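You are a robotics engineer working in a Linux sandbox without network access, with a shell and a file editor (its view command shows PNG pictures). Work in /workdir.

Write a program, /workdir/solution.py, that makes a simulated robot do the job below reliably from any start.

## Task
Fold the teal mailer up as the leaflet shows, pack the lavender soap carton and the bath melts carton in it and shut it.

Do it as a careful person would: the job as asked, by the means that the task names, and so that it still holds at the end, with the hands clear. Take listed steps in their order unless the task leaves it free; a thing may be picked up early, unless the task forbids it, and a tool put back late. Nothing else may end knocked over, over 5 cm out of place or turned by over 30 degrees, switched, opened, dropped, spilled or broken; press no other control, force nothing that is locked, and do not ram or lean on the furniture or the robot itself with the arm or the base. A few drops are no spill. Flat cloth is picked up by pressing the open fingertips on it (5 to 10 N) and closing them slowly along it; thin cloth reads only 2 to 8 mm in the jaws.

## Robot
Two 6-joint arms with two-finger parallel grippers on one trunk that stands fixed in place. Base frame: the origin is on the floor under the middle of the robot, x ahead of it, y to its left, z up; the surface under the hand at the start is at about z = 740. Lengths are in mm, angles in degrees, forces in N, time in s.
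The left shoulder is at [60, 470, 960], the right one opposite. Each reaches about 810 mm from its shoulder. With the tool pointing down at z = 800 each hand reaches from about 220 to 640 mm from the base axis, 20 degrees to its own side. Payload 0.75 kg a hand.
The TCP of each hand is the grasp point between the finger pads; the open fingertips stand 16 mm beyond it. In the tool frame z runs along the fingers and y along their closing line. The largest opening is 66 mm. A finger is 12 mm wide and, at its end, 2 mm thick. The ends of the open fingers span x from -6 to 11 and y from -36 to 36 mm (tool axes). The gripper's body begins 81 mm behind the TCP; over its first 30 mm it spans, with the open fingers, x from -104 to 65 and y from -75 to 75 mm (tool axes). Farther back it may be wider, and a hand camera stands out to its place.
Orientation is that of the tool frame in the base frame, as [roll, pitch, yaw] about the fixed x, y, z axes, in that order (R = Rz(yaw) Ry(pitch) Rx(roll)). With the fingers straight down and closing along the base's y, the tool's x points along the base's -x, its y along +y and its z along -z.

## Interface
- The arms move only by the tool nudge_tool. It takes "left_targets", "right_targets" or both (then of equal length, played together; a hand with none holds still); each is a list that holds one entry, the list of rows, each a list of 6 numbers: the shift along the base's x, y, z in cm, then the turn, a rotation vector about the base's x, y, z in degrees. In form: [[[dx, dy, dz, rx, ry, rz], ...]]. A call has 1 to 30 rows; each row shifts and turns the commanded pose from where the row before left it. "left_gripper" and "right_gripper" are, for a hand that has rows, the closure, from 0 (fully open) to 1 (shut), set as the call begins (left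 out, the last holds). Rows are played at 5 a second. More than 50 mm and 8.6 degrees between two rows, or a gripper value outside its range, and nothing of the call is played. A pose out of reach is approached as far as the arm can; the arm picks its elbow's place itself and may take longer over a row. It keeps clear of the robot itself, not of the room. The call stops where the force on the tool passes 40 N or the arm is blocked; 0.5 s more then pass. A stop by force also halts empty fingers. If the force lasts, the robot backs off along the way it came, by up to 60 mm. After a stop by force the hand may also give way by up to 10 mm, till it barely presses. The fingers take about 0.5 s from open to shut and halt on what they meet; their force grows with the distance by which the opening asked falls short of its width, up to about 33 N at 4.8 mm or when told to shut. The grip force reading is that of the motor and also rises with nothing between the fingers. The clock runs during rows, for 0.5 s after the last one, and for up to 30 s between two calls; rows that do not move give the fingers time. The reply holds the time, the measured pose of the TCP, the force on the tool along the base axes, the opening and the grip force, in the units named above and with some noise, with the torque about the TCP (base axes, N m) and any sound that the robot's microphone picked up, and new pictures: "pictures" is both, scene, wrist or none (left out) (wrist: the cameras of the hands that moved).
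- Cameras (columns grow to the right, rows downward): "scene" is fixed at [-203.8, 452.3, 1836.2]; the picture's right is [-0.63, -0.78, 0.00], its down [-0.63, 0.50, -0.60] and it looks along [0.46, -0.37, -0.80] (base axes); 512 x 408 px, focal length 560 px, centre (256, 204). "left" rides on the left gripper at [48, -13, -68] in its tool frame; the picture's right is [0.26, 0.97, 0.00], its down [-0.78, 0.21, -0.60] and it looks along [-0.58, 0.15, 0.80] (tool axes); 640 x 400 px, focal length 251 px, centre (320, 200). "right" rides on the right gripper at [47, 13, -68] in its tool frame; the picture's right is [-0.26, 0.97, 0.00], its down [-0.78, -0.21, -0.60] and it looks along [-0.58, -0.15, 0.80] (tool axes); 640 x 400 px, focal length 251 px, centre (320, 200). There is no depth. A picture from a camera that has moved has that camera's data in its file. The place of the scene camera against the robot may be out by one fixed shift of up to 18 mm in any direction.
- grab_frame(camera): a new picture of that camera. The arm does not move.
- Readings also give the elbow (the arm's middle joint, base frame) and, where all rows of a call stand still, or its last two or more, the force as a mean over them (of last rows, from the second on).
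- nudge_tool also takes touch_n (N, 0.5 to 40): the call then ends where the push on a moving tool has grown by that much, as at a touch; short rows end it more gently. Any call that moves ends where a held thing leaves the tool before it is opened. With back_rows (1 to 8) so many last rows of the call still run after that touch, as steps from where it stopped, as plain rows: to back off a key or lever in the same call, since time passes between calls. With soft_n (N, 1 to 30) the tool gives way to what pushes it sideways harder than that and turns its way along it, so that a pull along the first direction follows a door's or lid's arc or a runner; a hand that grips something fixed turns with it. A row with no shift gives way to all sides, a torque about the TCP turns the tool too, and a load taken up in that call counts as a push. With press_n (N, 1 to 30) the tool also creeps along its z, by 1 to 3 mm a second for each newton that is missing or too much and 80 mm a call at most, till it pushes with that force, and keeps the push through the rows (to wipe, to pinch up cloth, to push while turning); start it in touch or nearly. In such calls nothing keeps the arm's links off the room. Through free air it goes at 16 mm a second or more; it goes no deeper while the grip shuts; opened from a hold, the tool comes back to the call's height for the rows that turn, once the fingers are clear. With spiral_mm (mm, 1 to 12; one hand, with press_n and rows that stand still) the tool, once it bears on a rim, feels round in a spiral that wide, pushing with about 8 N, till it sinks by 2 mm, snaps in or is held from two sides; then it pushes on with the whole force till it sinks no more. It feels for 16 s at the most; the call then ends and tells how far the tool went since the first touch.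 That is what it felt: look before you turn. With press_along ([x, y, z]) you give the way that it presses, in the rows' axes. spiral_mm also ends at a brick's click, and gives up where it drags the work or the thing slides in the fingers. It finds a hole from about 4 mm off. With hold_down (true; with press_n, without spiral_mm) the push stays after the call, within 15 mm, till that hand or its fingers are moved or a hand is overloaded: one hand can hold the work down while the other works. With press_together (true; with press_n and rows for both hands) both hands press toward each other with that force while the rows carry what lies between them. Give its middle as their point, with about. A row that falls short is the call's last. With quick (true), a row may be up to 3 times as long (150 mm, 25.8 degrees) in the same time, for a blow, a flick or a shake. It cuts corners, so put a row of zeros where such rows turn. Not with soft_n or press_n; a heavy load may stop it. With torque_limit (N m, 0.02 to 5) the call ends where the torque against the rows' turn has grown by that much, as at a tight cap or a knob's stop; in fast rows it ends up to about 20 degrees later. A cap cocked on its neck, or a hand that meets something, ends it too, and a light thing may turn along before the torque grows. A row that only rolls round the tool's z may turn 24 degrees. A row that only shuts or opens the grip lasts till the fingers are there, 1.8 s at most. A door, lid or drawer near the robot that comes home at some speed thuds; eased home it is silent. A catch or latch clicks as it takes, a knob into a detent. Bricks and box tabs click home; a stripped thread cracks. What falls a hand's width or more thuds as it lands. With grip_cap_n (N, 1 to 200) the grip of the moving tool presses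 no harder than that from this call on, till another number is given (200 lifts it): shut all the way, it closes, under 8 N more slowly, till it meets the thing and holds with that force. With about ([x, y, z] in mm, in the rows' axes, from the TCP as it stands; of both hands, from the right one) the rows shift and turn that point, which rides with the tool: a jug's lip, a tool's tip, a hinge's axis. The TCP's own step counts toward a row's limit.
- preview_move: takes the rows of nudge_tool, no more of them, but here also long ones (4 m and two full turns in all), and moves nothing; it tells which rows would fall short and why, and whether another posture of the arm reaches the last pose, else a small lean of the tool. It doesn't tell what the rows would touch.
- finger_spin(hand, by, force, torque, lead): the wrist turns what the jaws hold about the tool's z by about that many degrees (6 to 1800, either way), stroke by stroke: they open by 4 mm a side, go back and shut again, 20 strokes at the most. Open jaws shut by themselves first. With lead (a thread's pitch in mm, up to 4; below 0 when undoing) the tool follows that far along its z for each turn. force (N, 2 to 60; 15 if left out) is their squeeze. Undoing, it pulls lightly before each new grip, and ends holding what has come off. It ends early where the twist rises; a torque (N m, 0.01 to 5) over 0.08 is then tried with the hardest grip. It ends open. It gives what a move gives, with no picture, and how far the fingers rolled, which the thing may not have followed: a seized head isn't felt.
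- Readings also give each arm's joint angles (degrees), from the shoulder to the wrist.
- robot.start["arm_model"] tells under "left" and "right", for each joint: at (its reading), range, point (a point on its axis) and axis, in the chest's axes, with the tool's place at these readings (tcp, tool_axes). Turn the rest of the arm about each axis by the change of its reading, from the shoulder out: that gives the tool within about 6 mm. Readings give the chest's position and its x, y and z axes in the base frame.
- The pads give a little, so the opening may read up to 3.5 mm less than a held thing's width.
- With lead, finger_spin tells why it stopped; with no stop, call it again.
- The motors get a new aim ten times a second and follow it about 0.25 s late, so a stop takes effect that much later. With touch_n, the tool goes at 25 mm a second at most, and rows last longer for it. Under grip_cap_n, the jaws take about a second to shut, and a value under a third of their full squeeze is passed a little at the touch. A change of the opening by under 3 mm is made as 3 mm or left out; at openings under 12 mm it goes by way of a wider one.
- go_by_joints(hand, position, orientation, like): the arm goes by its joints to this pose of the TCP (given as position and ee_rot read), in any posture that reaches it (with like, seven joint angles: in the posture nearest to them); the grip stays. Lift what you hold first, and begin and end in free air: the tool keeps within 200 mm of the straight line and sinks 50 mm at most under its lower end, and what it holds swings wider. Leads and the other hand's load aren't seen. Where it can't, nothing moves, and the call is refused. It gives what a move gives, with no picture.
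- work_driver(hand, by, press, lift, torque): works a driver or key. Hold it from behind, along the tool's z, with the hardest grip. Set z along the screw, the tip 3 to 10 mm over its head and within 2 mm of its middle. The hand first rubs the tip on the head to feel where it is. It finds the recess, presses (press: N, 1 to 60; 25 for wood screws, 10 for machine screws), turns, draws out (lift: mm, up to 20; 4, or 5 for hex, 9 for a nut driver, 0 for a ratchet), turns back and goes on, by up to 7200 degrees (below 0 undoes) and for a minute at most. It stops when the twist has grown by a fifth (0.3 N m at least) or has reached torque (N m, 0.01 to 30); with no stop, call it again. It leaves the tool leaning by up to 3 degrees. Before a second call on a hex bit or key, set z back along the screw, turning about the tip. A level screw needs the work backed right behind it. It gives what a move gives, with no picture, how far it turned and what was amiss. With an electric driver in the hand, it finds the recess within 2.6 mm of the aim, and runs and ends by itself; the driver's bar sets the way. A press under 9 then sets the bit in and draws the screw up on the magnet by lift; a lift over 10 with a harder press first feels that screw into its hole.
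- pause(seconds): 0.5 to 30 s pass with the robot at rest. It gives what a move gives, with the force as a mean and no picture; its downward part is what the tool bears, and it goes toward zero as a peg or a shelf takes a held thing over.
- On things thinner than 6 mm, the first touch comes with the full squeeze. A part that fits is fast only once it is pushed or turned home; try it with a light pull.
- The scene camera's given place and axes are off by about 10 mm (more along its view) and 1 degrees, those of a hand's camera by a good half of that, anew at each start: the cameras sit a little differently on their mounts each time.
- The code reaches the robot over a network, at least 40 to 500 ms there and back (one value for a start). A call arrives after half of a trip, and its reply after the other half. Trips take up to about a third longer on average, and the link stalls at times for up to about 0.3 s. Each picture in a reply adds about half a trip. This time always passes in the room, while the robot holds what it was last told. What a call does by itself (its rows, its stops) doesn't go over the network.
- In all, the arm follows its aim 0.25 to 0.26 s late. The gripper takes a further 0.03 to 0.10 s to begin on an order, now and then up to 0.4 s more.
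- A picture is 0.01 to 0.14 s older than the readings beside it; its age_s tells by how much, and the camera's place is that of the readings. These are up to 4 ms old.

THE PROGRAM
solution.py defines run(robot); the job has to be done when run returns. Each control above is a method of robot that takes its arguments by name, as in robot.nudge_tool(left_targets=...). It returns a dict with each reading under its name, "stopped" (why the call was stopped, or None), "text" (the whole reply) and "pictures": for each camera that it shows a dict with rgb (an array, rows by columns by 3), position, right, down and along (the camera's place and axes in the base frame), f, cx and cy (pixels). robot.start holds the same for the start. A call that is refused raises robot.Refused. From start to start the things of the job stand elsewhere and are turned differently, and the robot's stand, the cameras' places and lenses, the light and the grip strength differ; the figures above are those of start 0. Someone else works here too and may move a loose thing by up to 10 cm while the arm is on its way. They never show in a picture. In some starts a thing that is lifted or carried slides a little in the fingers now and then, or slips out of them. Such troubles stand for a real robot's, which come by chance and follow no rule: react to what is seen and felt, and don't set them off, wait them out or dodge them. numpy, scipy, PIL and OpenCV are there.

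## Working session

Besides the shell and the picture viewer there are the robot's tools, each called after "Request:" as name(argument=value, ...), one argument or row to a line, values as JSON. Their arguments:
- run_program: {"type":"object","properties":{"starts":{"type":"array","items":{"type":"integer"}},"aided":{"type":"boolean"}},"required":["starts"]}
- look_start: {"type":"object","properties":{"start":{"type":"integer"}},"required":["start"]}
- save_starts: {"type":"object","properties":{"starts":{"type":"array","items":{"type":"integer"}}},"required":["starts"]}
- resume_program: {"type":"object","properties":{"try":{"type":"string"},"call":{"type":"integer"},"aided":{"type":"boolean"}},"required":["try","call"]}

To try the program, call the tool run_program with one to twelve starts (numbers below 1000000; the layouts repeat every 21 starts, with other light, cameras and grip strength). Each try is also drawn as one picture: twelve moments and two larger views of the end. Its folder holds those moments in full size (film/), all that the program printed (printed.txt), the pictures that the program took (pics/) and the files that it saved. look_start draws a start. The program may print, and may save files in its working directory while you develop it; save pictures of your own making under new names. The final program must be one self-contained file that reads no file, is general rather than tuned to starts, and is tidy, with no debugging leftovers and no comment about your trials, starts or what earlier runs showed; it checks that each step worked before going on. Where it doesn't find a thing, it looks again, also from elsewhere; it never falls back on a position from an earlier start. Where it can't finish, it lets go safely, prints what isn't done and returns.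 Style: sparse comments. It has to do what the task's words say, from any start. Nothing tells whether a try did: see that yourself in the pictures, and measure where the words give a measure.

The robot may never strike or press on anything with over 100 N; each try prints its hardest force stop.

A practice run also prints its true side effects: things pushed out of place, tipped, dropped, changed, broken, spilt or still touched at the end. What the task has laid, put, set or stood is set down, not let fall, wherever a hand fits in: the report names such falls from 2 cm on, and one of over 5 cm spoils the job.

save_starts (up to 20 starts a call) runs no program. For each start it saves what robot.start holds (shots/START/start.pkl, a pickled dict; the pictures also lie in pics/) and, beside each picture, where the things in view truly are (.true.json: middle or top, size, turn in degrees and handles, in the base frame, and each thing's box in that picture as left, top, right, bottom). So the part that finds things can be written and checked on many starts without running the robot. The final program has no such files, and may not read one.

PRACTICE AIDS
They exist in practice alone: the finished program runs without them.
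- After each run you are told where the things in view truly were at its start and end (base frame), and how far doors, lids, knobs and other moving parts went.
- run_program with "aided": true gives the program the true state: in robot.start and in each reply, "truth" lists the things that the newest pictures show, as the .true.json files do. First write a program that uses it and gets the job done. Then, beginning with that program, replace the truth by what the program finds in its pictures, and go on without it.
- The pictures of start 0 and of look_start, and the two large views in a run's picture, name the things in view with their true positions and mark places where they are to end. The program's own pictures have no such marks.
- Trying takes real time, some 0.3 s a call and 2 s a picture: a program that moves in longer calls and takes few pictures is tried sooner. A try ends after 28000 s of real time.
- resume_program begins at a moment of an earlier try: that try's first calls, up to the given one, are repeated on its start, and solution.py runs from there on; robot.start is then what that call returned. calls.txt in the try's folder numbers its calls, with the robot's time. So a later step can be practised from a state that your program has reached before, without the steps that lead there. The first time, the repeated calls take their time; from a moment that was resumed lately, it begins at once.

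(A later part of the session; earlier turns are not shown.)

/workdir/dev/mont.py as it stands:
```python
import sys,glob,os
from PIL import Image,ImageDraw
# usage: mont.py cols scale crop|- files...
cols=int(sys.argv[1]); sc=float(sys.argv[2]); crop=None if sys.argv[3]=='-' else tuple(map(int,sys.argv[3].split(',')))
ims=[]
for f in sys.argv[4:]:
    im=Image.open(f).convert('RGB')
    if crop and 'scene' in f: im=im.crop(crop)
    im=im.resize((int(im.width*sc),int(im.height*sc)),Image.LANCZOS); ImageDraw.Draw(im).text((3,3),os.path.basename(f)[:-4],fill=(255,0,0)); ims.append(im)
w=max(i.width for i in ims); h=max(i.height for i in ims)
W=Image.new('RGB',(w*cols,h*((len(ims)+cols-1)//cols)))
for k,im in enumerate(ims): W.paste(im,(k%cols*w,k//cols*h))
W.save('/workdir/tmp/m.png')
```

```bash
cd /workdir; sed -n 1,420p src/f_job.py
```

```text
# ---------------------------------------------------------------- the job

NEAR, FAR, WORK = Mailer(315, -25, -115), Mailer(448, -35, -80), Mailer(405, 0, -90)
DECK = vec(185, 845)
RIM = 66.0


def other(hand):
    return HANDS[hand == 'left']


def sin(degrees):
    return np.sin(np.radians(degrees))


def cos(degrees):
    return np.cos(np.radians(degrees))


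class Job:
    def __init__(self, robot):
        self.robot, self.body = robot, Body(robot)
        self.arms = self.body.arms
        self.box = None

    def tool(self, hand, tilt, bearing, camera):
        """Tool axes: leaning by tilt toward the hand's own side (bearing 0), the lid (90) or the robot (-90)."""
        out = -SIDE[hand] * self.box.U
        back = sin(tilt) * (cos(bearing) * out + sin(bearing) * self.box.V) + cos(tilt) * Z
        return aim_tool(-back, cos(camera) * out + sin(camera) * self.box.V)

    def spot(self, hand, u, v, w=0.0, panel='base', folds=()):
        """A point of the mailer, with u counted toward that hand's side."""
        name = panel if panel in PANELS else f'{hand} {panel}'
        folds = {n if n in PANELS else f'{hand} {n}': a for n, a in dict(folds).items()}
        return self.box.folded(folds).at(-SIDE[hand] * u, v, w, name)

    def go(self, hand, ways, width=None, step=12, squeeze=200):
        """Play one hand's waypoints; if the other holds the mailer down, it braces against their pushes."""
        paths, holder = {hand: ways if isinstance(ways, list) else [ways]}, self.arms[other(hand)]
        pushes = [way.push * vec(1, 1, 0) for way in paths[hand]]
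        if holder.push[2] < -12 and (np.any(pushes) or np.any(holder.push[:2])):
            paths[holder.hand] = [Way(push=holder.push[2] * Z - 0.8 * push) for push in pushes]
        self.body.move(step=step, grip=None if width is None else {hand: width}, squeeze=squeeze, **paths)

    def wait(self, seconds):
        self.body.take(self.robot.pause(seconds=seconds))

    def room(self, hand, postures):
        """How clear the hand is of the mailer, the other hand, the table and the deck in each posture."""
        balls = [self.arms[hand].balls(q) for q in postures]
        centres, radii = np.vstack([c for c, _ in balls]), np.concatenate([r for _, r in balls])
        theirs, their_radii = self.arms[other(hand)].balls(self.arms[other(hand)].q)
        free = np.min([centres[:, 2] - TABLE, (np.linalg.norm(centres[:, None] - theirs, axis=2) - their_radii).min(1),
                       np.linalg.norm(np.maximum(centres[:, [0, 2]] - DECK, 0), axis=1), self.box.distance(centres)], axis=0)
        return (free - radii).reshape(len(postures), -1).min(1)

    def travel(self, hand, way, width=None, then=()):
        """Swing through free air to a waypoint, by a detour if the straight way is not clear."""
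        arm, best = self.arms[hand], None
        if arm.adrift:
            arm.bias = np.zeros(6)
            self.body.sync(hand, arm.q)
        ends = arm.aim, arm.posture(way)
        enough = min(20, *(self.room(hand, ends) - 3))
        for back, out, up in ((0, 0, 0), (0, 0, 50), (0, 70, 30), (30, 70, 90), (30, 150, 60), (80, 150, 140)):
            shift = vec(-back, out * SIDE[hand], up)
            stops = [arm.solve(arm.pose(q)[0] + shift, arm.pose(q)[1], q)[0] for q in ends if up] + [ends[1]]
            room = self.room(hand, np.vstack([np.linspace(a, b, 14) for a, b in zip([ends[0]] + stops, stops)])).min()
            if best is None or room > best[0]:
                best = room, stops
            if room >= enough:
                break
        if best[0] < enough:
            log('   tight travel', hand, round(best[0]), round(enough))
        self.body.move(step=45, turn=12, grip=None if width is None else {hand: width},
                       **{hand: [Way(q=q, point=way.point) for q in best[1]] + list(then)})

    def withdraw(self, hand, distance=60, out=0, width=None):
        """Take the hand back along its fingers and up, then out to its side."""
        arm = self.arms[hand]
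        p, R = arm.pose(arm.aim)
        back = p + 8 * Z - distance * R[:, 2]
        self.go(hand, [Way(p + 8 * Z), Way(back), Way(back - out * SIDE[hand] * self.box.U)], width, 25)

    def plant(self, hand, p, force, point=TIP):
        """Set a fingertip down from just above and press; gives the place where it bears."""
        arm = self.arms[hand]
        self.go(hand, Way(p + 7 * Z, point=point), step=8)
        self.body.settle(hand, within=1.5)
        for depth in (0, 2, 4, 6, 8, 11):
            self.go(hand, [Way(p - depth * Z, point=point), Way(push=-min(force, 6) * Z, point=point)], step=4)
            at = arm.pose(point=point)[0]
            if arm.force[2] > 3.5 and at[2] > p[2] - depth - 0.3:
                break
        else:
            raise Failed(f'the {hand} hand found nothing to press on')
        arm.aim = arm.solve(at, arm.pose(arm.aim)[1], arm.aim, point)[0]
        if force > 6:
            self.go(hand, Way(push=-force * Z, point=point))
        return at

    def hold(self, hand, u, v, tilt, bearing, camera, force=18, height=CARD):
        """Press the mailer to the table with the fingertips."""
        R = self.tool(hand, tilt, bearing, camera)
        p = self.spot(hand, u, v, height)
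        self.travel(hand, Way(p + 20 * Z - 85 * R[:, 2], R), 0, [Way(p + 20 * Z)])
        self.plant(hand, p + 2.5 * sin(tilt) * Z, force)

    def drag(self, goal, grips, tools):
        """Slide the mailer to a new place under a fingertip of each hand."""
        start, force = self.box, 9
        for h in HANDS:
            p, R = start.at(*grips[h], CARD), tools[h]
            self.travel(h, Way(p + 20 * Z - 85 * R[:, 2], R), 0, [Way(p + 20 * Z)])
        first = {h: self.plant(h, start.at(*grips[h], CARD + 2.5), force) for h in HANDS}
        paths = {h: [] for h in HANDS}
        for t in np.linspace(0, 1, 5)[1:]:
            box = Mailer(start.x + (goal.x - start.x) * t, start.y + (goal.y - start.y) * t, start.yaw + wrap(goal.yaw - start.yaw) * t)
            turn = box.R @ start.R.T
            for h, path in paths.items():
                p = box.at(0, 0) + turn @ (first[h] - start.at(0, 0))
                path.append(Way(p, tools[h], force * (0.6 * unit(p - (path[-1].p if path else first[h]) + 1e-6) - Z)))
        self.body.move(step=14, **paths)
        show(self.body, 'dragged', *HANDS)
        self.body.move(**{h: Way(push=-3 * Z) for h in HANDS})
        ends = {h: self.arms[h].pose() for h in HANDS}
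        self.body.move(step=25, **{h: [Way(p + 8 * Z), Way(p + 20 * Z - 85 * R[:, 2])] for h, (p, R) in ends.items()})

    def shift(self, goal):
        """Drag the mailer, with its back wall up, by its side flaps."""
        tools = {h: aim_tool(-Z - 0.25 * SIDE[h] * Y + 0.05 * self.box.V, SIDE[h] * (Y - self.box.U)) for h in HANDS}
        self.drag(goal, {h: (-SIDE[h] * 180, -8) for h in HANDS}, tools)

    def slide(self, hand, shift):
        """Take the mailer along under the fingertip that holds it."""
        arm = self.arms[hand]
        self.go(hand, Way(push=-9 * Z))
        self.go(hand, [Way(push=5 * unit(shift) - 9 * Z), Way(arm.pose(arm.aim)[0] + shift, push=5 * unit(shift) - 9 * Z), Way(push=-3 * Z)], step=16)

    def pry(self, hand, edge, out, pivot, axis, camera, lifts):
        """Raise a flat panel's edge by friction and ease it back, so that it keeps a bend. Gives the table's height as felt."""
        arm, holder, width = self.arms[hand], self.arms[other(hand)], 24
        R = aim_tool(-cos(11) * Z - sin(11) * out, camera)
        point, along = finger(R, out, width), np.cross(Z, out)
        inward = along * np.clip(unit(holder.pose()[0] - edge) @ along, -0.15, 0.15) - out
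        pivot = pivot * vec(1, 1, 0) + TABLE * Z

        def way(angle, force, back=0):
            p = floor + pivot + rot(axis, angle) @ (edge + back * out - pivot)
            return Way(p, rot(axis, 0.85 * angle) @ R, force * rot(axis, 0.7 * angle) @ inward, point)
        self.travel(hand, Way(edge + 5 * out + 45 * Z, R, point=point), width)
        for angle, force in lifts:
            floor = Z * (self.plant(hand, edge + 5 * out, 5, point) - edge)[2]
            self.go(hand, Way(edge + floor - out, push=7 * inward - 4 * Z, point=point))
            self.go(hand, Way(push=force * inward - 2 * Z, point=point))
            edge = edge + out * np.clip((arm.pose(point=point)[0] - edge) @ out, -5, 4)
            self.go(hand, [way(angle / 2, force), way(angle, force)], step=5)
            self.wait(4)
            slip = (way(angle, 0).p - arm.pose(point=point)[0]) @ rot(axis, angle) @ out
            show(self.body, f'pried {angle} slip {slip:.1f} floor {floor[2]:.1f}', hand)
            eased = [way(0.6 * angle - 3, force), way(0.6 * angle - 3, 0, 3)] if slip < 7 else [way(angle, 0, 3)]
            self.go(hand, eased + [Way(edge + 12 * out + Z * (eased[-1].p - edge + 5)[2], R, point=point)], step=6)
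            show(self.body, 'eased', hand)
        return floor

    def hook(self, hand, edge, out, R, depth, width=0, point=TIP):
        """Bring a fingertip down before a raised edge; gives the waypoint under that edge."""
        self.travel(hand, Way(edge + 16 * out + 30 * Z, R, point=point), width, [Way(edge + 10 * out + 3.5 * Z, point=point)])
        self.body.settle(hand)
        show(self.body, 'low', hand)
        return Way(edge - depth * out + 3.5 * Z, point=point)

    def bend(self, hand, panel, u, v, folds, R, force=0.0, gap=1.0):
        """Waypoint with the shut tips against the outside of a panel that is folded so far."""
        p, inward = self.spot(hand, u, v, -gap, panel, folds), self.spot(hand, u, v, 1 - gap, panel, folds)
        steep = max(0.0, (p - inward)[2] - 0.3) * 4 * (panel in ('front', 'lid'))
        return Way(p, R, force * unit(inward - p - steep * Z))

    def crease(self, hand, way, seconds):
        """Push on till the tips have come to the waypoint, and give the crease time to set."""
        arm, force = self.arms[hand], np.linalg.norm(way.push)
        inward = way.push / force
        for _ in range(5):
            short = (way.p - arm.pose()[0]) @ inward
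            log('      short', round(short, 1), round(force, 1))
            if short < 1.5:
                break
            force += min(0.3 * short, 1.5)
            self.go(hand, Way(push=force * inward))
        self.wait(seconds)
        show(self.body, f'crease {force:.1f} short {(way.p - arm.pose()[0]) @ inward:.1f}', hand)

    def raise_back(self, hand):
        self.hold(other(hand), 10, -30, 42, 0, 90)
        self.locate()
        box, side = self.box, -SIDE[hand] * self.box.U
        out = cos(20) * box.V + sin(20) * side
        floor = self.pry(hand, self.spot(hand, 102, 215.6), out, box.at(0, 56.3), box.U, side - sin(20) * out, [(33, 6)])
        floor = cheat(self, floor, {'back': 6})

        R = self.tool(hand, 59, 0, -90)
        point = finger(R, -Z, 66)
        ways = [self.hook(hand, self.spot(hand, 77, 255) + floor, side, R, 15, 66, point)]
        for angle in (20, 40, 65, 90, 65, 42):
            R = aim_tool(self.tool(hand, 68, angle / 6, 0)[:, 2], rot(box.U, 0.75 * angle) @ -box.V)
            ways.append(Way(self.spot(hand, 58, 250, -3, 'lid', {'back': angle, 'lid': 7}), R, point=point))
        self.go(hand, ways[:5], step=16)
        self.wait(2)
        show(self.body, '90', hand)
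        self.go(hand, ways[5:] + [Way(ways[-1].p + 45 * side + 15 * Z, point=point)], step=22)
        show(self.body, 'rel', hand)
        self.slide(other(hand), 60 * X)
        self.withdraw(other(hand))

    def crease_back(self, hand):
        def way(angle, u, v, gap, tilt, bearing=0, force=1.5):
            return self.bend(hand, 'lid', u, v, {'back': angle, 'lid': max(v - 120, 0) / 16}, self.tool(hand, tilt, bearing, bearing - 90), force, gap)
        self.hold(other(hand), 150, 10, 43, 8, 90)
        self.locate()
        rest = self.box.folds['back']
        self.go(hand, [way(rest - 8, 125, 250, 10, 70, 0, 0), way(rest - 8, 60, 250, 10, 70, 0, 0)], 0, step=22)
        ways = [way(60, 55, 250, 8, 70), way(78, 55, 245, 6, 68, 15), way(93, 50, 195, 2, 60, 45), way(104, 40, 140, 2, 52, 52, 2),
                way(116, 30, 108, 2, 44, 45, 4), way(135, 25, 105, 2, 33, 35, 5.5), way(153, 25, 104, 2, 22, 30, 11)]
        self.go(hand, ways, step=16)
        self.crease(hand, ways[-1], 6)
        self.go(hand, [Way(w.p, w.R) for w in ways[-2:2:-1]] + [way(74, 50, 150, 3, 56, 55, 0), way(66, 190, 165, 3, 45, 30, 0)], step=22)
        self.withdraw(other(hand))

    def start_front(self, hand):
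        """Bend the front crease by holding the front wall down and tipping all the rest up by the tuck flap."""
        self.hold(other(hand), 20, -84, 14, 8, 90)
        self.locate()
        box, side = self.box, -SIDE[hand] * self.box.U
        up = box.frame('tuck')[1][:, 1]
        p, R = self.spot(hand, 56, 252, CARD / 2, 'tuck'), aim_tool(-cos(28) * side - sin(28) * up, -up)
        pivot = box.at(0, -56.3, CARD / 2)

        def way(angle):
            turn = rot(box.U, angle)
            return Way(pivot + turn @ (p - pivot), turn @ R)
        self.travel(hand, Way(p - 55 * R[:, 2], R), 66, [way(0)])
        self.go(hand, Way(), 0)
        self.wait(0.5)
        show(self.body, f'pinched {self.arms[hand].width}', hand)
        self.go(hand, [way(a) for a in (12, 25, 38, 51)], step=18)
        self.wait(4)
        show(self.body, 'tipped', hand)
        snap(self.body, 'tipped', 'scene', az=250)
        snap(self.body, 'tipped', az=160)
        self.go(hand, [way(38), way(25)], step=18)
        show(self.body, 'eased', hand)
        self.withdraw(other(hand), 70, 60)
        self.go(hand, [way(14), way(0)], step=18)
        show(self.body, 'down', hand)
        self.go(hand, Way(), 66)
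        self.go(hand, Way(p - 70 * R[:, 2]), step=20)

    def raise_front(self, hand):
        self.hold(other(hand), 27, -4, 27, -18, 90, 20)
        self.lean(other(hand), 5)
        self.locate()
        R = self.tool(hand, 42, -90, 0)
        point = finger(R, -Z, 66)
        ways = [self.hook(hand, self.spot(hand, 62, -116, 3), -self.box.V, R, 14, 66, point)]
        ways[0].push = 1.5 * self.box.V
        for angle, v, gap, force in ((35, -105, 7, 3), (55, -101, 3, 3.5), (75, -100, 1, 4.5), (98, -100, 1, 5)):
            ways.append(self.bend(hand, 'front', 62, v, {'front': angle}, R, force, gap))
            ways[-1].point = point
        for w in ways:
            self.go(hand, w, step=9)
            show(self.body, 'carry', hand)
        self.wait(2)
        self.go(hand, [Way(w.p, point=point) for w in ways[-2:1:-1]] + [Way(self.spot(hand, 70, -112, 30), point=point),
                                                                        Way(self.spot(hand, 90, -118, 90), point=point)], step=18)
        self.lean(other(hand), -5)
        self.withdraw(other(hand), 70)

    def crease_front(self, hand):
        def way(angle, tilt, force=0.0, gap=4.0):
            return self.bend(hand, 'front', -28, -100, {'front': angle}, self.tool(hand, tilt, -90, -90), force, gap)
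        self.hold(other(hand), 72, 20, 48, 0, 90)
        self.locate()
        first = way(self.box.folds['front'], 36, 0, 22)
        self.travel(hand, Way(first.p + 55 * Z, first.R), 0, [first])
        ways = [way(70, 36, 3, 8), way(88, 36, 4), way(105, 36, 5), way(122, 37, 6), way(138, 38, 6.5), way(157, 38, 11)]
        for w in ways:
            self.go(hand, w, step=9)
            show(self.body, 'carry', hand)
        self.crease(hand, ways[-1], 6)
        self.go(hand, [Way(w.p, w.R) for w in ways[-2::-1]] + [Way(self.spot(hand, -20, -85, 95)), Way(self.spot(hand, 130, -85, 110))], step=16)
        self.withdraw(other(hand), 90)

    def right_wall(self, hand, wall):
        """Nudge the front or back wall upright again."""
        if wall == 'back':
            R = self.tool(hand, 60, 12, -80)
            ways = [self.bend(hand, 'wing', u, 185, {wall: angle, 'lid': 3, 'wing': 5}, R, force, 4) for u, angle, force in ((175, 66, 0), (112, 66, 0), (112, 100, 1))]
        else:
            R = self.tool(hand, 56, -22, -22)
            ways = [self.bend(hand, wall, u, -100, {wall: angle}, R, force, 4) for u, angle, force in ((150, 62, 0), (78, 62, 0), (78, 102, 2))]
        self.travel(hand, ways[0], 0, ways[1:2])
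        self.go(hand, [ways[2], ways[2]], step=14)
        show(self.body, 'nudge', hand)
        self.go(hand, [ways[1], ways[0]], step=18)

    def hold_floor(self, hand):
        self.hold(hand, 44, -8, 18, -30, 90)

    def lean(self, hand, degrees):
        """Rock the holding hand toward the lid, whose wings then stand back from the ears."""
        arm = self.arms[hand]
        self.go(hand, Way(R=rot(self.box.U, -degrees) @ arm.pose(arm.aim)[1], push=arm.push))

    def fold_ear(self, hand, wall):
        s, ear = (1 if wall == 'back' else -1), wall + ' ear'
        first, last = (10, -20) if s > 0 else (-10, 5)

        def way(angle, force=0.0, gap=2.0, u=131):
            bearing = first + (last - first) * np.clip(angle / 110, 0, 1)
            R = self.tool(hand, 50 - angle / 35, bearing, 90 if s > 0 else bearing)
            return self.bend(hand, ear, u, 86 if s > 0 else -73 - min(max(angle - 50, 0) / 4, 12), {ear: angle}, R, force, gap)
        rest = min(self.box.folds[f'{hand} {ear}'], 0)
        self.travel(hand, way(rest, 0, 16, 175), 0, [way(rest, 0, 16)])
        ways = [way(rest, 0, 6), way(5, 1, 5), way(30, 1.5, 5), way(60, 1.5), way(90, 2), way(115, 2), way(138, 2)]
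        self.go(hand, ways)
        self.crease(hand, ways[-1], 6)
        self.go(hand, [way(115), way(90), way(65), Way(self.spot(hand, 175, 15 * s, 75))], step=18)

    def wall_tool(self, hand, tilt, lean=None):
        lean = np.interp(tilt, (11, 18, 25, 32), (28, 26, 19, 14)) if lean is None else lean
        return rot(self.box.U, lean) @ self.tool(hand, tilt, 0, -90)

    def raise_side(self, hand):
        box, side = self.box, -SIDE[hand] * self.box.U
        floor = self.pry(hand, self.spot(hand, 225, -8), side, self.spot(hand, 156, 0), np.cross(side, Z), box.V, [(44, 6.5)])
        floor = cheat(self, floor, {hand + ' top': 4, hand + ' inner': 16})
        R = self.wall_tool(hand, 60, 0)
        point = finger(R, -Z, 66)
        ways = [self.hook(hand, self.spot(hand, 223, -10) + floor, side, R, 38, 66, point)]
        for angle in (8, 25, 45, 65, 86):
            p = self.spot(hand, 178, -10, -1, 'inner', {'outer': angle, 'top': 20, 'inner': 3})
            ways.append(Way(p + floor, self.wall_tool(hand, 62 - angle / 4, angle / 5), point=point))
        for w in ways:
            self.go(hand, w, step=14)
            show(self.body, 'up', hand)
        self.wait(1)
        self.go(hand, [ways[-2], ways[-3], Way(ways[-3].p + 12 * side - 10 * Z, point=point),
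                       Way(ways[-3].p + 75 * side + 50 * Z, point=point), Way(ways[-3].p + 115 * side + 25 * Z, point=point)], step=25)
        show(self.body, 'let go', hand)

    def roll_wall(self, hand):
        """Roll the side wall over the ears with one finger while the other keeps it upright, then pinch its foot."""
        side = -SIDE[hand] * self.box.U

        def tool(tilt):
            return rot(self.box.U, 7) @ self.tool(hand, tilt, 0, 90)

        def way(outer, turn, u, width, tilt, force=0.0, gap=0.5):
            top = np.clip(turn - 22, 4, 92)
            w = self.bend(hand, 'inner', u, -10, {'outer': outer, 'top': top, 'inner': turn - top}, tool(tilt), force, gap)
            w.point = finger(w.R, -side, width)
            return w
        self.travel(hand, way(self.box.folds[hand + ' outer'], 20, 208, 44, 8, 0, 32), 44)
        for outer, turn, u, tilt, force, gap in ((45, 20, 208, 10, 0, 14), (68, 22, 205, 15, 1, 5), (88, 22, 190, 21, 1, 2), (90, 24, 173, 21, 2, 1),
                                                 (90, 45, 173, 21, 7, 1), (90, 65, 173, 21, 9, 1), (90, 88, 174, 21, 10, 1)):
            self.go(hand, way(outer, turn, u, 44, tilt, force, gap), step=14)
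            snap(self.body, 'up', hand, az=180, el=5); show(self.body, 'over', hand)
        snap(self.body, 'up', hand, az=180, el=5)
        for turn, u, width, tilt, force in ((108, 175, 29, 20, 10), (122, 178, 27, 17, 8), (134, 190, 31, 12, 4), (143, 204, 37, 9, 3), (150, 214, 37, 6, 2)):
            w = way(90, turn, u, width, tilt, force)
            self.go(hand, w, width, step=8)
            show(self.body, f'roll {turn} w{self.arms[hand].width}', hand)
            if turn in (120, 150):
                snap(self.body, str(turn), hand, az=180, el=5)
        for width, z, tilt in ((28, 12, 2), (18, 10, 0), (9, 10, -1)):
            self.go(hand, Way(self.spot(hand, 94.6 - width / 2, -10, z), tool(tilt)), width)
            show(self.body, f'shut w{self.arms[hand].width}', hand)
        self.go(hand, Way(), 0)
        self.wait(1)
        show(self.body, f'pinched w{self.arms[hand].width}', hand)
        snap(self.body, 'pinched', hand, az=180, el=5)
        self.go(hand, Way(push=-8 * Z))
        self.go(hand, Way(push=-6 * Z), 11)
        show(self.body, f'loose w{self.arms[hand].width}', hand)
        self.go(hand, Way(), 26)
        self.go(hand, [Way(self.spot(hand, 90, -10, 50)), Way(self.spot(hand, 90, -10, 90))], step=16)
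        self.go(hand, Way(self.spot(hand, 89, -10, 88), tool(8)), 0)
        self.plant(hand, self.spot(hand, 89, -10, 67), 19)
        show(self.body, f'seated {self.body.clicks}', hand)
        self.withdraw(hand, 60, 110)

    def hold_wall(self, hand):
        """Take the side wall between the fingers and hold it down."""
        R = rot(self.box.U, 30) @ self.tool(hand, 0, 0, 90)
        p = self.spot(hand, 89.5, 0, 51)
        self.travel(hand, Way(p - 60 * R[:, 2], R), 40, [Way(p)])
        self.go(hand, Way(), 0)
        self.wait(0.5)
        show(self.body, f'wall {self.arms[hand].width}', hand)
        self.go(hand, Way(push=-15 * Z))

    def leave_wall(self, hand):
        self.go(hand, Way())
        self.go(hand, Way(), 36)
        self.withdraw(hand, 60, 130)

    def fold_tuck(self, hand):
        """Take the tuck flap by its faces from the side and turn it over."""
        side = -SIDE[hand] * self.box.U

        def way(angle, back=0):
            box = self.box.folded({'tuck': angle})
            up = box.frame('tuck')[1][:, 1]
            R = aim_tool(-cos(8) * side - sin(8) * up, up)
            return Way(box.at(-SIDE[hand] * 54, 265, CARD / 2, 'tuck') - back * R[:, 2], R)
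        rest = self.box.folds['tuck']
        self.travel(hand, way(rest, 50), 50, [way(rest)])
```

```bash
cd /workdir; sed -n 420,560p src/f_job.py; cat dev/flatfit.py dev/e28.py dev/mk.sh dev/mk2.sh dev/last.sh dev/load.py; cat dev/e41.py
```

```text
        self.travel(hand, way(rest, 50), 50, [way(rest)])
        self.go(hand, Way(), 0)
        self.wait(0.5)
        show(self.body, f'pinched {self.arms[hand].width}', hand)
        self.go(hand, [way(a) for a in np.linspace(rest, 128, 7)[1:]])
        self.wait(5)
        snap(self.body, 'tuck', hand, az=200)
        show(self.body, 'turned', hand)
        self.go(hand, [way(a) for a in (110, 92, 74)])
        self.go(hand, Way(), 30)
        self.go(hand, way(74, 100), step=20)

    def fold_wing(self, hand):
        """Push the lid's wing round with one finger and squeeze it against the lid with both."""
        front, side = -self.box.V, -SIDE[hand] * self.box.U

        def way(angle, width, bearing, force=0.0, gap=0.5, u=124):
            R = self.tool(hand, 68, bearing, 180)
            w = self.bend(hand, 'wing', u, 170, {'wing': angle}, R, force, gap)
            w.point = finger(R, front, width)
            return w
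        self.travel(hand, way(self.box.folds[hand + ' wing'], 64, 10, 0, 24), 64)
        for angle, bearing, force in ((20, 10, 2.5), (45, 8, 3), (70, 4, 3), (95, 0, 3.5), (120, 0, 5), (135, 0, 6)):
            self.go(hand, way(angle, 64, bearing, force, u=121))
            show(self.body, 'round', hand)
        snap(self.body, 'round', hand, az=200, el=60)
        for width, u, force in ((31, 53, 4), (21, 48, 2), (12, 46, 0.5)):
            R = self.tool(hand, 68, 0, 180)
            self.go(hand, Way(self.spot(hand, u, 174, width / 2, 'lid'), R, -force * side), width)
            show(self.body, f'squeeze {self.arms[hand].width}', hand)
        self.wait(6)
        snap(self.body, 'squeezed', hand, az=200, el=60)
        self.go(hand, Way(self.spot(hand, 54, 174, 9, 'lid')), 26)
        self.go(hand, Way(self.spot(hand, 70, 176, 11, 'lid')), 34)
        show(self.body, 'half out', hand)
        self.go(hand, [Way(self.spot(hand, 100, 178, 12, 'lid')), Way(self.spot(hand, 170, 190, 13, 'lid'))], step=15)

    def shut(self, hand):
        """Straddle the lid's front edge, which keeps the tuck flap turned in, and bring the lid down."""
        def way(lid, tuck, width, gap=0.5, force=0.0):
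            R = rot(self.box.U, 0.42 * lid) @ self.tool(hand, 36 - 0.25 * lid, 0, 0)
            w = self.bend(hand, 'tuck', -6, 256, {'lid': lid, 'tuck': tuck}, R, 0, gap)
            return Way(w.p, R, -force * self.box.folded({'lid': lid}).frame('lid')[1][:, 1], finger(R, -self.box.V, width))
        self.hold(other(hand), 90, -4, 48, 0, 90, 20, RIM)
        self.locate()
        show(self.body, 'held', other(hand))
        lid, tuck = self.box.folds['lid'], self.box.folds['tuck']
        self.travel(hand, way(lid, tuck, 46, 22), 46)
        for a, t, width, force in ((lid, tuck, 46, 1), (lid, 98, 40, 4), (lid + 5, 114, 31, 6), (20, 116, 28, 6), (35, 116, 27, 6), (50, 116, 27, 6),
                                   (58, 116, 27, 6), (64, 116, 27, 5), (68, 114, 28, 4)):
            self.go(hand, way(a, t, width, 0.5, force), width)
            show(self.body, f'shut {a:.0f} w{self.arms[hand].width}', hand)
            if a in (20, 68):
                snap(self.body, 'shut', hand, az=270, el=10)
        R = rot(self.box.U, -4) @ self.tool(hand, 20, 0, 0)
        for a, width in ((72, 36), (80, 48), (90, 48)):
            point = finger(R, self.box.V, width)
            self.go(hand, Way(self.spot(hand, -6, 207, 0, 'lid', {'lid': a}), R, -3 * Z, point), width)
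            show(self.body, 'down', hand)
        for f in (7, 10, 14):
            self.go(hand, Way(push=-f * Z, point=point))
            show(self.body, 'press', hand)
        snap(self.body, 'pressed', hand, az=270, el=10)
        self.withdraw(hand, 60, 150)
        self.withdraw(other(hand), 60, 80)

    def grasp_tools(self, hand, carton):
        """Tool axes that reach the carton across its short side, the most upright first."""
        x, y, yaw, size = carton
        home = unit(vec(60 - x, 470 * SIDE[hand] - y, 0))
        long = rot(Z, yaw)[:, 1]
        for lean in (0, 10, 20, 30):
            back = unit(Z + np.tan(np.radians(lean)) * (long * (home @ long) + 0.4 * (home - long * (home @ long))))
            for camera in sorted((long, -long), key=lambda c: -c @ home):
                yield aim_tool(-back, camera)

    def carry_carton(self, hand, carton, goal, yaws, clear):
        """Take the carton and set it down at the goal, turned to one of these yaws."""
        arm, (x, y, yaw, size) = self.arms[hand], carton
        p = vec(x, y, TABLE + 6)
        for R, turn in ((R, rot(Z, to - yaw)) for R in self.grasp_tools(hand, carton) for to in yaws):
            try:
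                q = [arm.posture(Way(at + z * Z, axes)) for at, axes in ((p, R), (goal, turn @ R)) for z in (0, clear)]
            except Failed:
                continue
            if max(np.abs(j[5]) for j in q) < 160 and max(j[1] for j in q) < 66:
                break
        else:
            raise Failed('a carton is out of reach')
        self.travel(hand, Way(p + 80 * Z, R), 66, [Way(p + 30 * Z)])
        self.body.settle(hand)
        self.go(hand, Way(p), step=10)
        self.body.move(grip={hand: 0}, squeeze=9, **{hand: Way()})
        self.wait(0.7)
        show(self.body, f'gripped {arm.width}', hand)
        self.go(hand, [Way(p + 15 * Z), Way(p + clear * Z)], step=20)
        self.body.move(step=30, turn=10, **{hand: [Way(q=q[3]), Way(goal + 20 * Z)]})
        self.body.settle(hand)
        self.go(hand, Way(goal + 5 * Z), step=6)
        self.body.move(grip={hand: size[0] + 9}, **{hand: Way()})
        self.go(hand, [Way(goal + 25 * Z), Way(goal + clear * Z)], step=20)

    def pack(self, hand, carton):
        arm, (x, y, yaw, size) = self.arms[hand], carton
        u = 29 if hand == 'left' else 34
        there = rot(self.box.U, 10) @ self.tool(hand, 0, 0, 90)
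        here = min((rot(Z, yaw - self.box.yaw + flip) @ there for flip in (0, 180)), key=lambda R: np.linalg.norm(log_rot(R @ there.T)))
        p, goal = vec(x, y, TABLE + 6) - 4 * unit(here[:, 0] * vec(1, 1, 0)), self.spot(hand, u, -3, CARD + 6)
        self.travel(hand, Way(p + 80 * Z, here), 66, [Way(p + 30 * Z)])
        self.body.settle(hand)
        self.go(hand, Way(p), step=10)
        self.go(hand, Way(), 0, squeeze=9)
        self.wait(0.7)
        show(self.body, f'gripped {arm.width}', hand)
        self.go(hand, [Way(p + 15 * Z), Way(p + 105 * Z)], step=20)
        over = Way(goal + 95 * Z - 20 * self.box.V, there)
        self.body.move(step=30, turn=10, **{hand: [Way(q=arm.posture(Way(over.p - 110 * SIDE[hand] * self.box.U - 25 * self.box.V, there))), over]})
        self.body.settle(hand)
        show(self.body, 'over', hand)
        snap(self.body, 'over', hand)
        self.go(hand, [Way(goal + 70 * Z - 2 * self.box.V), Way(goal + 22 * Z)], step=12)
        self.body.settle(hand, within=1.5)
        show(self.body, 'inside', hand)
        self.go(hand, Way(goal), step=6)
        show(self.body, 'down', hand)
        snap(self.body, 'down', hand)
        self.go(hand, Way(), size[0] + 7)
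        show(self.body, f'let go {arm.width}', hand)
        self.go(hand, [Way(goal + 30 * Z), Way(goal + 85 * Z - 15 * self.box.V), Way(goal + 95 * Z - 30 * self.box.V - 140 * SIDE[hand] * self.box.U)], step=20)
import sys,pickle,cv2; sys.path.insert(0,'/workdir/dev')
from kin import *
from scipy.ndimage import map_coordinates
np.set_printoptions(precision=1,suppress=True,linewidth=200)
HALF=np.array([(0,-109),(7.5,-112),(11,-119),(91,-119),(91,-117.5),(118,-115.2),(142,-101.8),(142,-62.5),(139,-59.5),(91,-59.5),(91,-57.3),(157,-57.3),(157,-53.2),(225,-50),(225,50),(157,53.2),(157,57.3),(91,57.3),(91,59.5),(139,59.5),(142,62.5),(142,101.8),(118,115.2),(91,117.5),(91,120),(82,120),(82,122.5),(91,124.2),(100,128),(108,133.5),(116,141),(128,156),(136,170),(136,203),(82,223),(82,229.5),(77,229.5),(76.5,265),(75,273),(71,279),(65,283.3),(57,285),(0,285)],float)
def outline(H=None):
    H=HALF if H is None else H
    return np.vstack([H,(H*[-1,1])[-2:0:-1]])
def samples(poly,step=4,skip=()):
    P=[];N=[];I=[]
    for i,(a,b) in enumerate(zip(poly,np.roll(poly,-1,0))):
        L=np.linalg.norm(b-a); n=int(L/step)
        if L<7: continue
        for k in range(n):
            t=(k+.5)/n; P.append(a+(b-a)*t); N.append(np.array([b[1]-a[1],a[0]-b[0]])/L); I.append((i,t))
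    return np.array(P),np.array(N),np.array(I)
def teal(rgb):
    f=cv2.GaussianBlur(rgb.astype('f4'),(0,0),0.7); return (np.minimum(f[...,1],f[...,2]+8)-f[...,0])/(f[...,1]+15),f
def proj(c,T,P):
    d=(P-T[0])@T[1]; return d[:,:2]/d[:,2:]*c['f']+[c['cx']-.5,c['cy']-.5],d[:,2]
def camT(c): return np.array(c['position'],float),Rot.from_matrix(np.array([c['right'],c['down'],c['along']]).T).as_matrix()
def fit(c,T,cen,yaw,H=None,ranges=(40,25,16,10,6,4,3,3),prior=1):
    P2,N2,I=samples(outline(H)); R=Rot.from_euler('z',yaw,degrees=True).as_matrix()
    gap=(abs(abs(P2[:,1])-57.5)<3)&(abs(P2[:,0])<146)
    P2,N2,I=P2[~gap],N2[~gap],I[~gap]
    P=np.c_[P2,P2[:,0]*0]@R.T+[cen[0],cen[1],742.8]; N=np.c_[N2,N2[:,0]*0]@R.T
    t,f=teal(c['rgb']); lum=f.sum(2)/3; hi=np.percentile(t[t>.15],60); T0=T
    for rg in ranges:
        Q=P.copy(); Q[np.sum((T[0]-P)*N,1)>0,2]-=2.8
        x,z=proj(c,T,Q); tg=proj(c,T,Q+np.cross([0,0,1],N))[0]-x; tg/=np.linalg.norm(tg,axis=1)[:,None]; n=np.c_[tg[:,1],-tg[:,0]]
        n*=np.sign(np.sum(n*(proj(c,T,Q+N)[0]-x),1))[:,None]
        s=np.arange(-rg-4,rg+4.01,.5); X=x[:,None]+n[:,None]*s[None,:,None]
        pr=map_coordinates(t,[X[...,1],X[...,0]],order=1,cval=np.nan); lu=map_coordinates(lum,[X[...,1],X[...,0]],order=1,cval=np.nan); rd=map_coordinates(f[...,0],[X[...,1],X[...,0]],order=1,cval=np.nan)
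        k=np.arange(8,len(s)-8)
        ok=(pr[:,k-8]>hi*.5)&(pr[:,k+6]<hi*.3)&(lu[:,k+8]>lu[:,k-8]*1.0)
        g=np.nan_to_num(rd[:,k+1]-rd[:,k-1])*ok/(1+(s[k]/rg)**2); j=g.argmax(1); good=(g.max(1)>5)&(z>10)
        a=np.arange(len(j)); jj=np.clip(j,1,len(k)-2); den=g[a,jj-1]-2*g[a,jj]+g[a,jj+1]; off=s[k][j]+np.clip(np.where(den<0,.25*(g[a,jj-1]-g[a,jj+1])/np.minimum(den,-1e-6),0),-.3,.3)
        tgt=x+n*off[:,None]
        for it in range(4):
            def res(d): return np.sum((proj(c,(T[0]+d[:3],Rot.from_rotvec(d[3:]/200).as_matrix()@T[1]),Q[good])[0]-tgt[good])*n[good],1)
            r=res(np.zeros(6)); J=np.array([(res(np.eye(6)[i]*.01)-r)/.01 for i in range(6)]).T
            w=1/(1+(r/max(.7,rg/5))**2); d0=np.r_[T[0]-T0[0],200*Rot.from_matrix(T[1]@T0[1].T).as_rotvec()]; lam=prior*(rg/15)**2*.3
            Hh=J.T@(J*w[:,None]); d=-np.linalg.solve(Hh+lam*np.eye(6),J.T@(w*r)+lam*d0); T=(T[0]+d[:3],Rot.from_rotvec(d[3:]/200).as_matrix()@T[1])
    mm=np.sum((proj(c,T,Q+N)[0]-proj(c,T,Q)[0])*n,1)
    return T,dict(r=r,good=good,I=I[good],mm=mm[good],x=x,H=Hh,w=w,J=J)
def rect(c,T,cen,yaw,sc=2.5):
    u,v=np.meshgrid(np.arange(-260,260,1/sc),np.arange(310,-150,-1/sc))
    a=np.radians(yaw); P=np.stack([cen[0]+u*np.cos(a)-v*np.sin(a),cen[1]+u*np.sin(a)+v*np.cos(a),u*0+742.8],-1)
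    x,z=proj(c,T,P.reshape(-1,3)); x=x.reshape(*u.shape,2).astype('f4'); x[z.reshape(u.shape)<0]=-9
    return cv2.remap(c['rgb'],x[...,0],x[...,1],cv2.INTER_CUBIC),z.reshape(u.shape)
if __name__=='__main__':
    out=[]
    for st,cen,yaw in((3,(303,68),-90),(15,(348,19),-96.4)):
        for h,r,cmd,ok in pickle.load(open(f'runs/006_start{st}/data.pkl','rb')):
            c=r['pictures'][h]; T0=camT(c); T,inf=fit(c,T0,cen,yaw)
            out.append((st,h,r,T,inf,cen,yaw))
            if 0: print(st,h,q6(r,h),T[0]-T0[0],np.degrees(Rot.from_matrix(T[1]@T0[1].T).as_rotvec()),inf['good'].sum(),round(np.median(abs(inf['r'])),2))
    pickle.dump(out,open('tmp/fits.pkl','wb'))
def steps(j,b):
    h='right'; o='left'
    def back(): j.raise_back(h)
    def front(): j.start_front(h)
    def back2(): j.crease_back(h)
    def p2(): j.shift(FAR)
    def front1(): j.raise_front(h)
    def front2(): j.crease_front(h)
    def p3(): j.shift(WORK)
    def ears():
        for x in ('left','right'):
            j.hold_floor(other(x)); j.lean(other(x),24); j.locate(); show(b,'leant')
            for wall in ('back','front'):
                j.fold_ear(x,wall); j.locate()
            j.lean(other(x),-24)
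            if x=='left': j.withdraw(other(x),80,130)
    def nudge():
        for wall in ('front','back'): j.right_wall(h,wall)
    def side(): j.raise_side(h)
    def rolled(): j.roll_wall(h)
    return [back,front,back2,p2,front1,front2,p3,ears,nudge,side,rolled]
def main(robot):
    j,b=job(robot); show(b,"begin"); S=steps(j,b); names=[f.__name__ for f in S]
    for f in S[names.index(FIRST):names.index(LAST)+1]:
        f(); j.locate(); show(b,f.__name__); snap(b,f.__name__); checkpoint(b,f.__name__)
cd /workdir; cat src/*.py dev/dbg.py "$1" > solution.py
[ -n "$2" ] && python3 -c "
import base64,pickle,sys
d=open('$2','rb').read(); open('solution.py','a').write('\nSTATE=%r\n'%base64.b64encode(d))"
python3 -c "import ast;ast.parse(open('solution.py').read())"
# usage: mk2.sh file first last [ck]
cd /workdir; sh dev/mk.sh $1 $4; echo "FIRST,LAST='$2','$3'" >> solution.py
cd /workdir; d=$(ls -d runs/* | tail -1); echo $d; cat $d/log.txt | tail -${1:-60}
import glob,pickle,sys,json
for f in sorted(glob.glob('/workdir/src/*.py')): exec(compile(open(f).read(),f,'exec'))
np.set_printoptions(precision=2,suppress=True,linewidth=200)
import time
def main(robot):
    t=time.time(); log('t0',t)
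    j,b=job(robot)
    for k in range(3):
        for s in (1,-1):
            b.move(left=Way(vec(330,330+60*s,900)),right=Way(vec(330,-330-60*s,900)),step=6)
    log('moved',time.time()-t,b.reply['time']); t=time.time()
    wait(b,20); log('paused',time.time()-t); t=time.time()
    peek(b,'left','right','scene'); log('3 pics',time.time()-t); t=time.time()
    x=np.random.rand(600,600)
    for k in range(30): x=np.linalg.inv(x)
    log('cpu',time.time()-t, time.time())
```

```bash
cd /workdir; ls shots/0 shots/0/pics; cat shots/0/pics/*scene.true.json | head -c 3500; python3 dev/mont.py 5 0.62 - $(for i in 0 1 2 3 4 5 6 7 8 9 10 11 12 13 14 15 16 17 18 19; do echo shots/$i/pics/000_scene.png; done)
```

```text
shots/0:
pics
start.pkl

shots/0/pics:
000_left.json
000_left.png
000_left.true.json
000_right.json
000_right.png
000_right.true.json
000_scene.json
000_scene.png
000_scene.true.json
{"time_s": 0.0, "things": [{"name": "teal mailer", "centre": [256.0, 21.0, 741.0], "size": [186.0, 113.0, 3.0], "yaw": -76.0, "tilt": 0, "foot_top_z": [740.0, 743.0], "box": [235, 223, 326, 298]}, {"name": "lavender soap carton", "centre": [407.0, 252.0, 749.0], "size": [52.0, 76.0, 19.0], "yaw": 133.0, "tilt": 0, "foot_top_z": [740.0, 759.0], "box": [147, 260, 176, 287]}, {"name": "teal mailer inside", "top": [260.0, 22.0, 743.0], "size": [142.0, 86.0], "yaw": -76.0}, {"name": "bath melts carton", "centre": [447.0, -205.0, 749.0], "size": [46.0, 70.0, 18.0], "yaw": -151.0, "tilt": 0, "foot_top_z": [740.0, 758.0], "box": [287, 148, 314, 177]}, {"name": "teal mailer left lid wing", "centre": [399.0, 166.0, 741.0], "handles": [[405.0, 191.0, 741.0]], "moves": "turns", "axis": [0.97, 0.25, 0.0], "pivot": [403.0, 143.0, 741.0], "now": 0.0, "shut_open": [90.0, 0.0], "box": [172, 238, 215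, 267]}, {"name": "teal mailer left back ear", "centre": [311.0, 154.0, 741.0], "handles": [[303.0, 171.0, 741.0]], "moves": "turns", "axis": [0.97, 0.25, 0.0], "pivot": [320.0, 130.0, 741.0], "now": 0.0, "shut_open": [90.0, 0.0], "box": [204, 264, 234, 294]}, {"name": "teal mailer lid", "centre": [425.0, 64.0, 741.0], "moves": "turns", "axis": [0.25, -0.97, 0.0], "pivot": [371.0, 50.0, 741.0], "now": -0.0, "shut_open": [90.0, 0.0], "box": [179, 191, 260, 261]}, {"name": "teal mailer left wall top", "centre": [216.0, 176.0, 741.0], "moves": "turns", "axis": [0.97, 0.25, 0.0], "pivot": [217.0, 172.0, 741.0], "now": 0.0, "shut_open": [90.0, 0.0], "box": [215, 301, 238, 318]}, {"name": "teal mailer left outer wall", "centre": [225.0, 142.0, 741.0], "moves": "turns", "axis": [0.97, 0.25, 0.0], "pivot": [233.0, 111.0, 741.0], "now": -0.0, "shut_open": [90.0, 0.0], "box": [216, 280, 263, 316]}, {"name": "teal mailer back wall", "centre": [341.0, 43.0, 741.0], "moves": "turns", "axis": [0.25, -0.97, 0.0], "pivot": [310.0, 35.0, 741.0], "now": -0.0, "shut_open": [90.0, 0.0], "box": [213, 211, 284, 279]}, {"name": "teal mailer left inner wall", "centre": [208.0, 209.0, 741.0], "handles": [[202.0, 232.0, 741.0]], "moves": "turns", "axis": [0.97, 0.25, 0.0], "pivot": [216.0, 179.0, 741.0], "now": 0.0, "shut_open": [90.0, 0.0], "box": [198, 304, 235, 336]}, {"name": "teal mailer right wall top", "centre": [295.0, -134.0, 741.0], "moves": "turns", "axis": [-0.97, -0.25, 0.0], "pivot": [294.0, -131.0, 741.0], "now": 0.0, "shut_open": [90.0, 0.0], "box": [301, 205, 341, 229]}, {"name": "teal mailer right inner wall", "centre": [303.0, -167.0, 741.0], "handles": [[309.0, -190.0, 741.0]], "moves": "turns", "axis": [-0.97, -0.25, 0.0], "pivot": [296.0, -137.0, 741.0], "now": 0.0, "shut_open":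 [90.0, 0.0], "box": [303, 189, 354, 227]}, {"name": "teal mailer tuck flap", "centre": [505.0, 84.0, 741.0], "handles": [[524.0, 89.0, 741.0]], "moves": "turns", "axis": [0.25, -0.97, 0.0], "pivot": [478.0, 77.0, 741.0], "now": -0.0, "shut_open": [90.0, 0.0], "box": [166, 184, 223, 235]}, {"name": "teal mailer right outer wall", "centre": [286.0, -100.0, 741.0], "moves": "turns", "axis": [-0.97, -0.25, 0.0], "pivot": [279.0, -70.0, 741.0], "now": -0.0, "shut_open": [90.0, 0.0], "box": [285, 206, 341, 248]}, {"name": "teal mailer right back ear", "centre": [368.0, -69.0, 741.0], "handles": [[369.0, -89.0, 741.0]], "moves": "turns", "axis": [-0.97, -0.25, 0.0], "pivot": [364.0, -45.0, 741.0], "now": 0.0, "shut_open": [90.0, 0.0], "box": [263, 201, 295, 223]}]}
```

View /workdir/tmp/m.png

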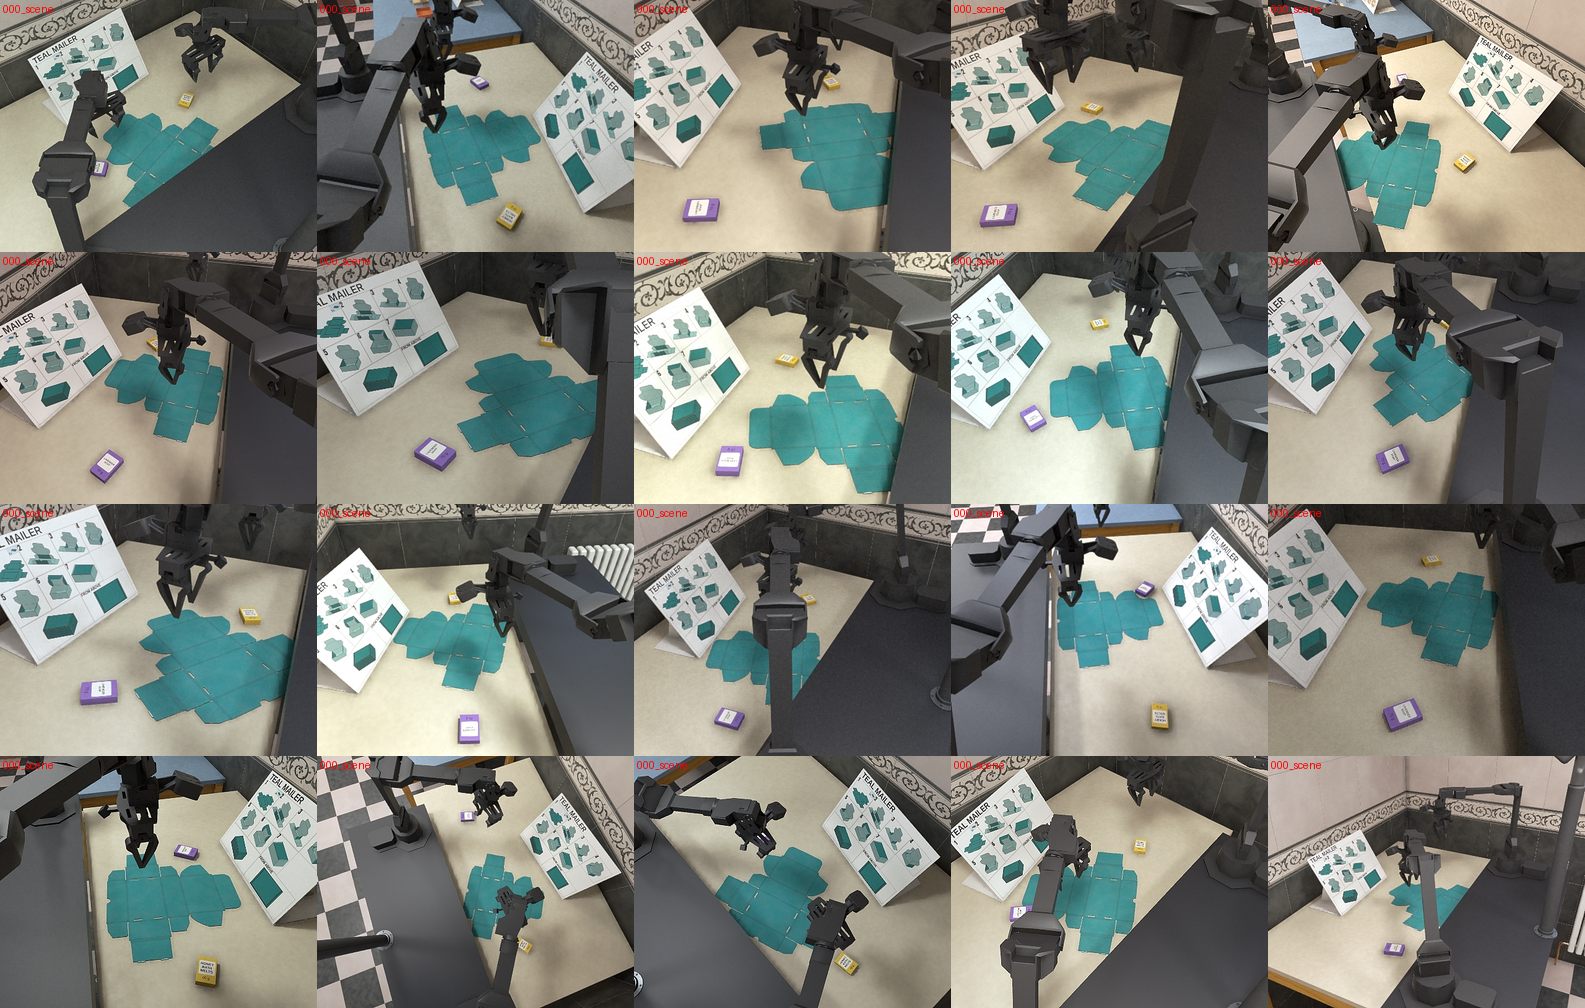

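```bash
cd /workdir; ls runs/061*/pics | head -30; ls runs/054*/pics | grep -v json | tr '\n' ' '; grep -l "CAL\|mount" dev/*.py tmp/*.py 2>/dev/null; ls tmp | head -50; cat runs/061*/pics/$(ls runs/061*/pics | grep 'left.json' | head -1)
```

```text
453_scene.json
453_scene.png
454_scene.json
454_scene.png
472_left.json
472_left.png
473_scene.json
473_scene.png
488_left.json
488_left.png
492_left.json
492_left.png
495_scene.json
495_scene.png
496_left.json
496_left.png
515_right.json
515_right.png
516_scene.json
516_scene.png
529_right.json
529_right.png
533_right.json
533_right.png
536_scene.json
536_scene.png
537_right.json
537_right.png
056_scene.png 057_scene.png 066_scene.png 091_scene.png 101_scene.png 108_scene.png 115_scene.png 125_scene.png 139_scene.png 161_scene.png 170_scene.png 185_scene.png 194_scene.png 210_scene.png 228_scene.png 235_scene.png 242_scene.png 249_scene.png 260_scene.png 267_scene.png 273_scene.png 275_scene.png 282_scene.png 303_scene.png 311_right.png 314_right.png 317_right.png 323_right.png 324_scene.png 325_scene.png dev/dbg.py
dev/e6.py
dev/e7.py
dev/e8.py
dev/mock.py
dev/mv.py
a.png
b.png
back.ck
back2.ck
c.png
chk.py
ears.ck
f_15_right_0.png
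f_15_right_30.png
f_15_right_66.png
f_3_left_0.png
f_3_left_30.png
f_3_left_66.png
fits.pkl
front.ck
front1.ck
front2.ck
g.py
geo.py
held.ck
log.txt
m.png
moves.pkl
nudge.ck
old_raise_front.txt
old_roll.txt
p1.ck
p2.ck
p3.ck
packed.ck
rolled.ck
side.ck
t.py
t2.py
tuck.ck
up.ck
wing1.ck
wing2.ck
{"position": [327.3, 371.7, 875.8], "right": [-0.8094, 0.5868, 0.0243], "down": [0.4782, 0.6344, 0.6073], "along": [0.341, 0.5031, -0.7941], "f": 251.0, "cx": 320.0, "cy": 200.0, "age_s": 0.024}
```

```bash
cd /workdir; ls runs/*/pics/*_{left,right}.png | awk -F/ '{print $2}' | uniq -c | tr '\n' ' '; cat dev/e9.py | head -60; ls runs/009_start3
```

```text
      5 003_start3       8 004_start3      24 005_start3      58 006_start15      58 006_start3       2 007_start15       2 008_start15      50 009_start15      50 009_start3       3 010_start15       6 011_start15       6 012_start15       5 013_start15       1 014_start15       4 017_start15       2 018_start15       3 019_start15       3 021_start15       3 022_start15       3 025_start15       2 026_start15       2 027_start15       2 033_start15       4 034_start15       4 047_start15       4 048_start15       4 049_start15       2 050_start15       4 051_start15       4 052_start15       4 054_start15       5 055_start15      11 057_start15       7 058_start15      10 059_start15       8 060_start15       8 061_start15       1 062_start15       2 063_start15       4 064_start15       3 065_start15       2 066_start15       3 067_start15       2 068_start15       2 069_start15       7 070_start15       3 072_start15       4 073_start0       4 073_start1       4 073_start2       4 073_start3       4 073_start4       4 073_start5 def main(robot):
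    b,v=restore(robot); peek(b,'scene')
    P,Rb=truth_frame(b); U=Rb[:,0]; a=b.arms['right']
    RR=tool('right',50,90,90)
    b.move(right=Way(P(240,0,80)),step=20)
    b.move(right=[Way(P(250,0,30),RR),Way(P(240,0,8))],grip={'right':0},step=15)
    b.move(right=[Way(P(205,0,8)),Way(P(190,0,25)),Way(P(150,0,35))],step=8); show(b,'a','right')
    def rel(u,z):
        b.move(right=Way(P(u,0,z)),step=8); show(b,f'at {u}','right')
        b.move(right=Way(P(200,0,15)),step=15); show(b,'rel','right')
        b.move(right=Way(P(150,0,15)),step=15)
    rel(130,35); rel(110,40); rel(93,45); peek(b,'scene','right'); rel(75,45); rel(60,38)
    b.move(right=Way(P(220,0,15)),step=15); show(b,'rel','right')
    for k in range(3): b.take(robot.pause(seconds=20)); show(b,'wait')
    checkpoint(b,'up2')
calls.txt
data.pkl
film
film.png
log.txt
moves.pkl
pics
printed.txt
solution.py
```

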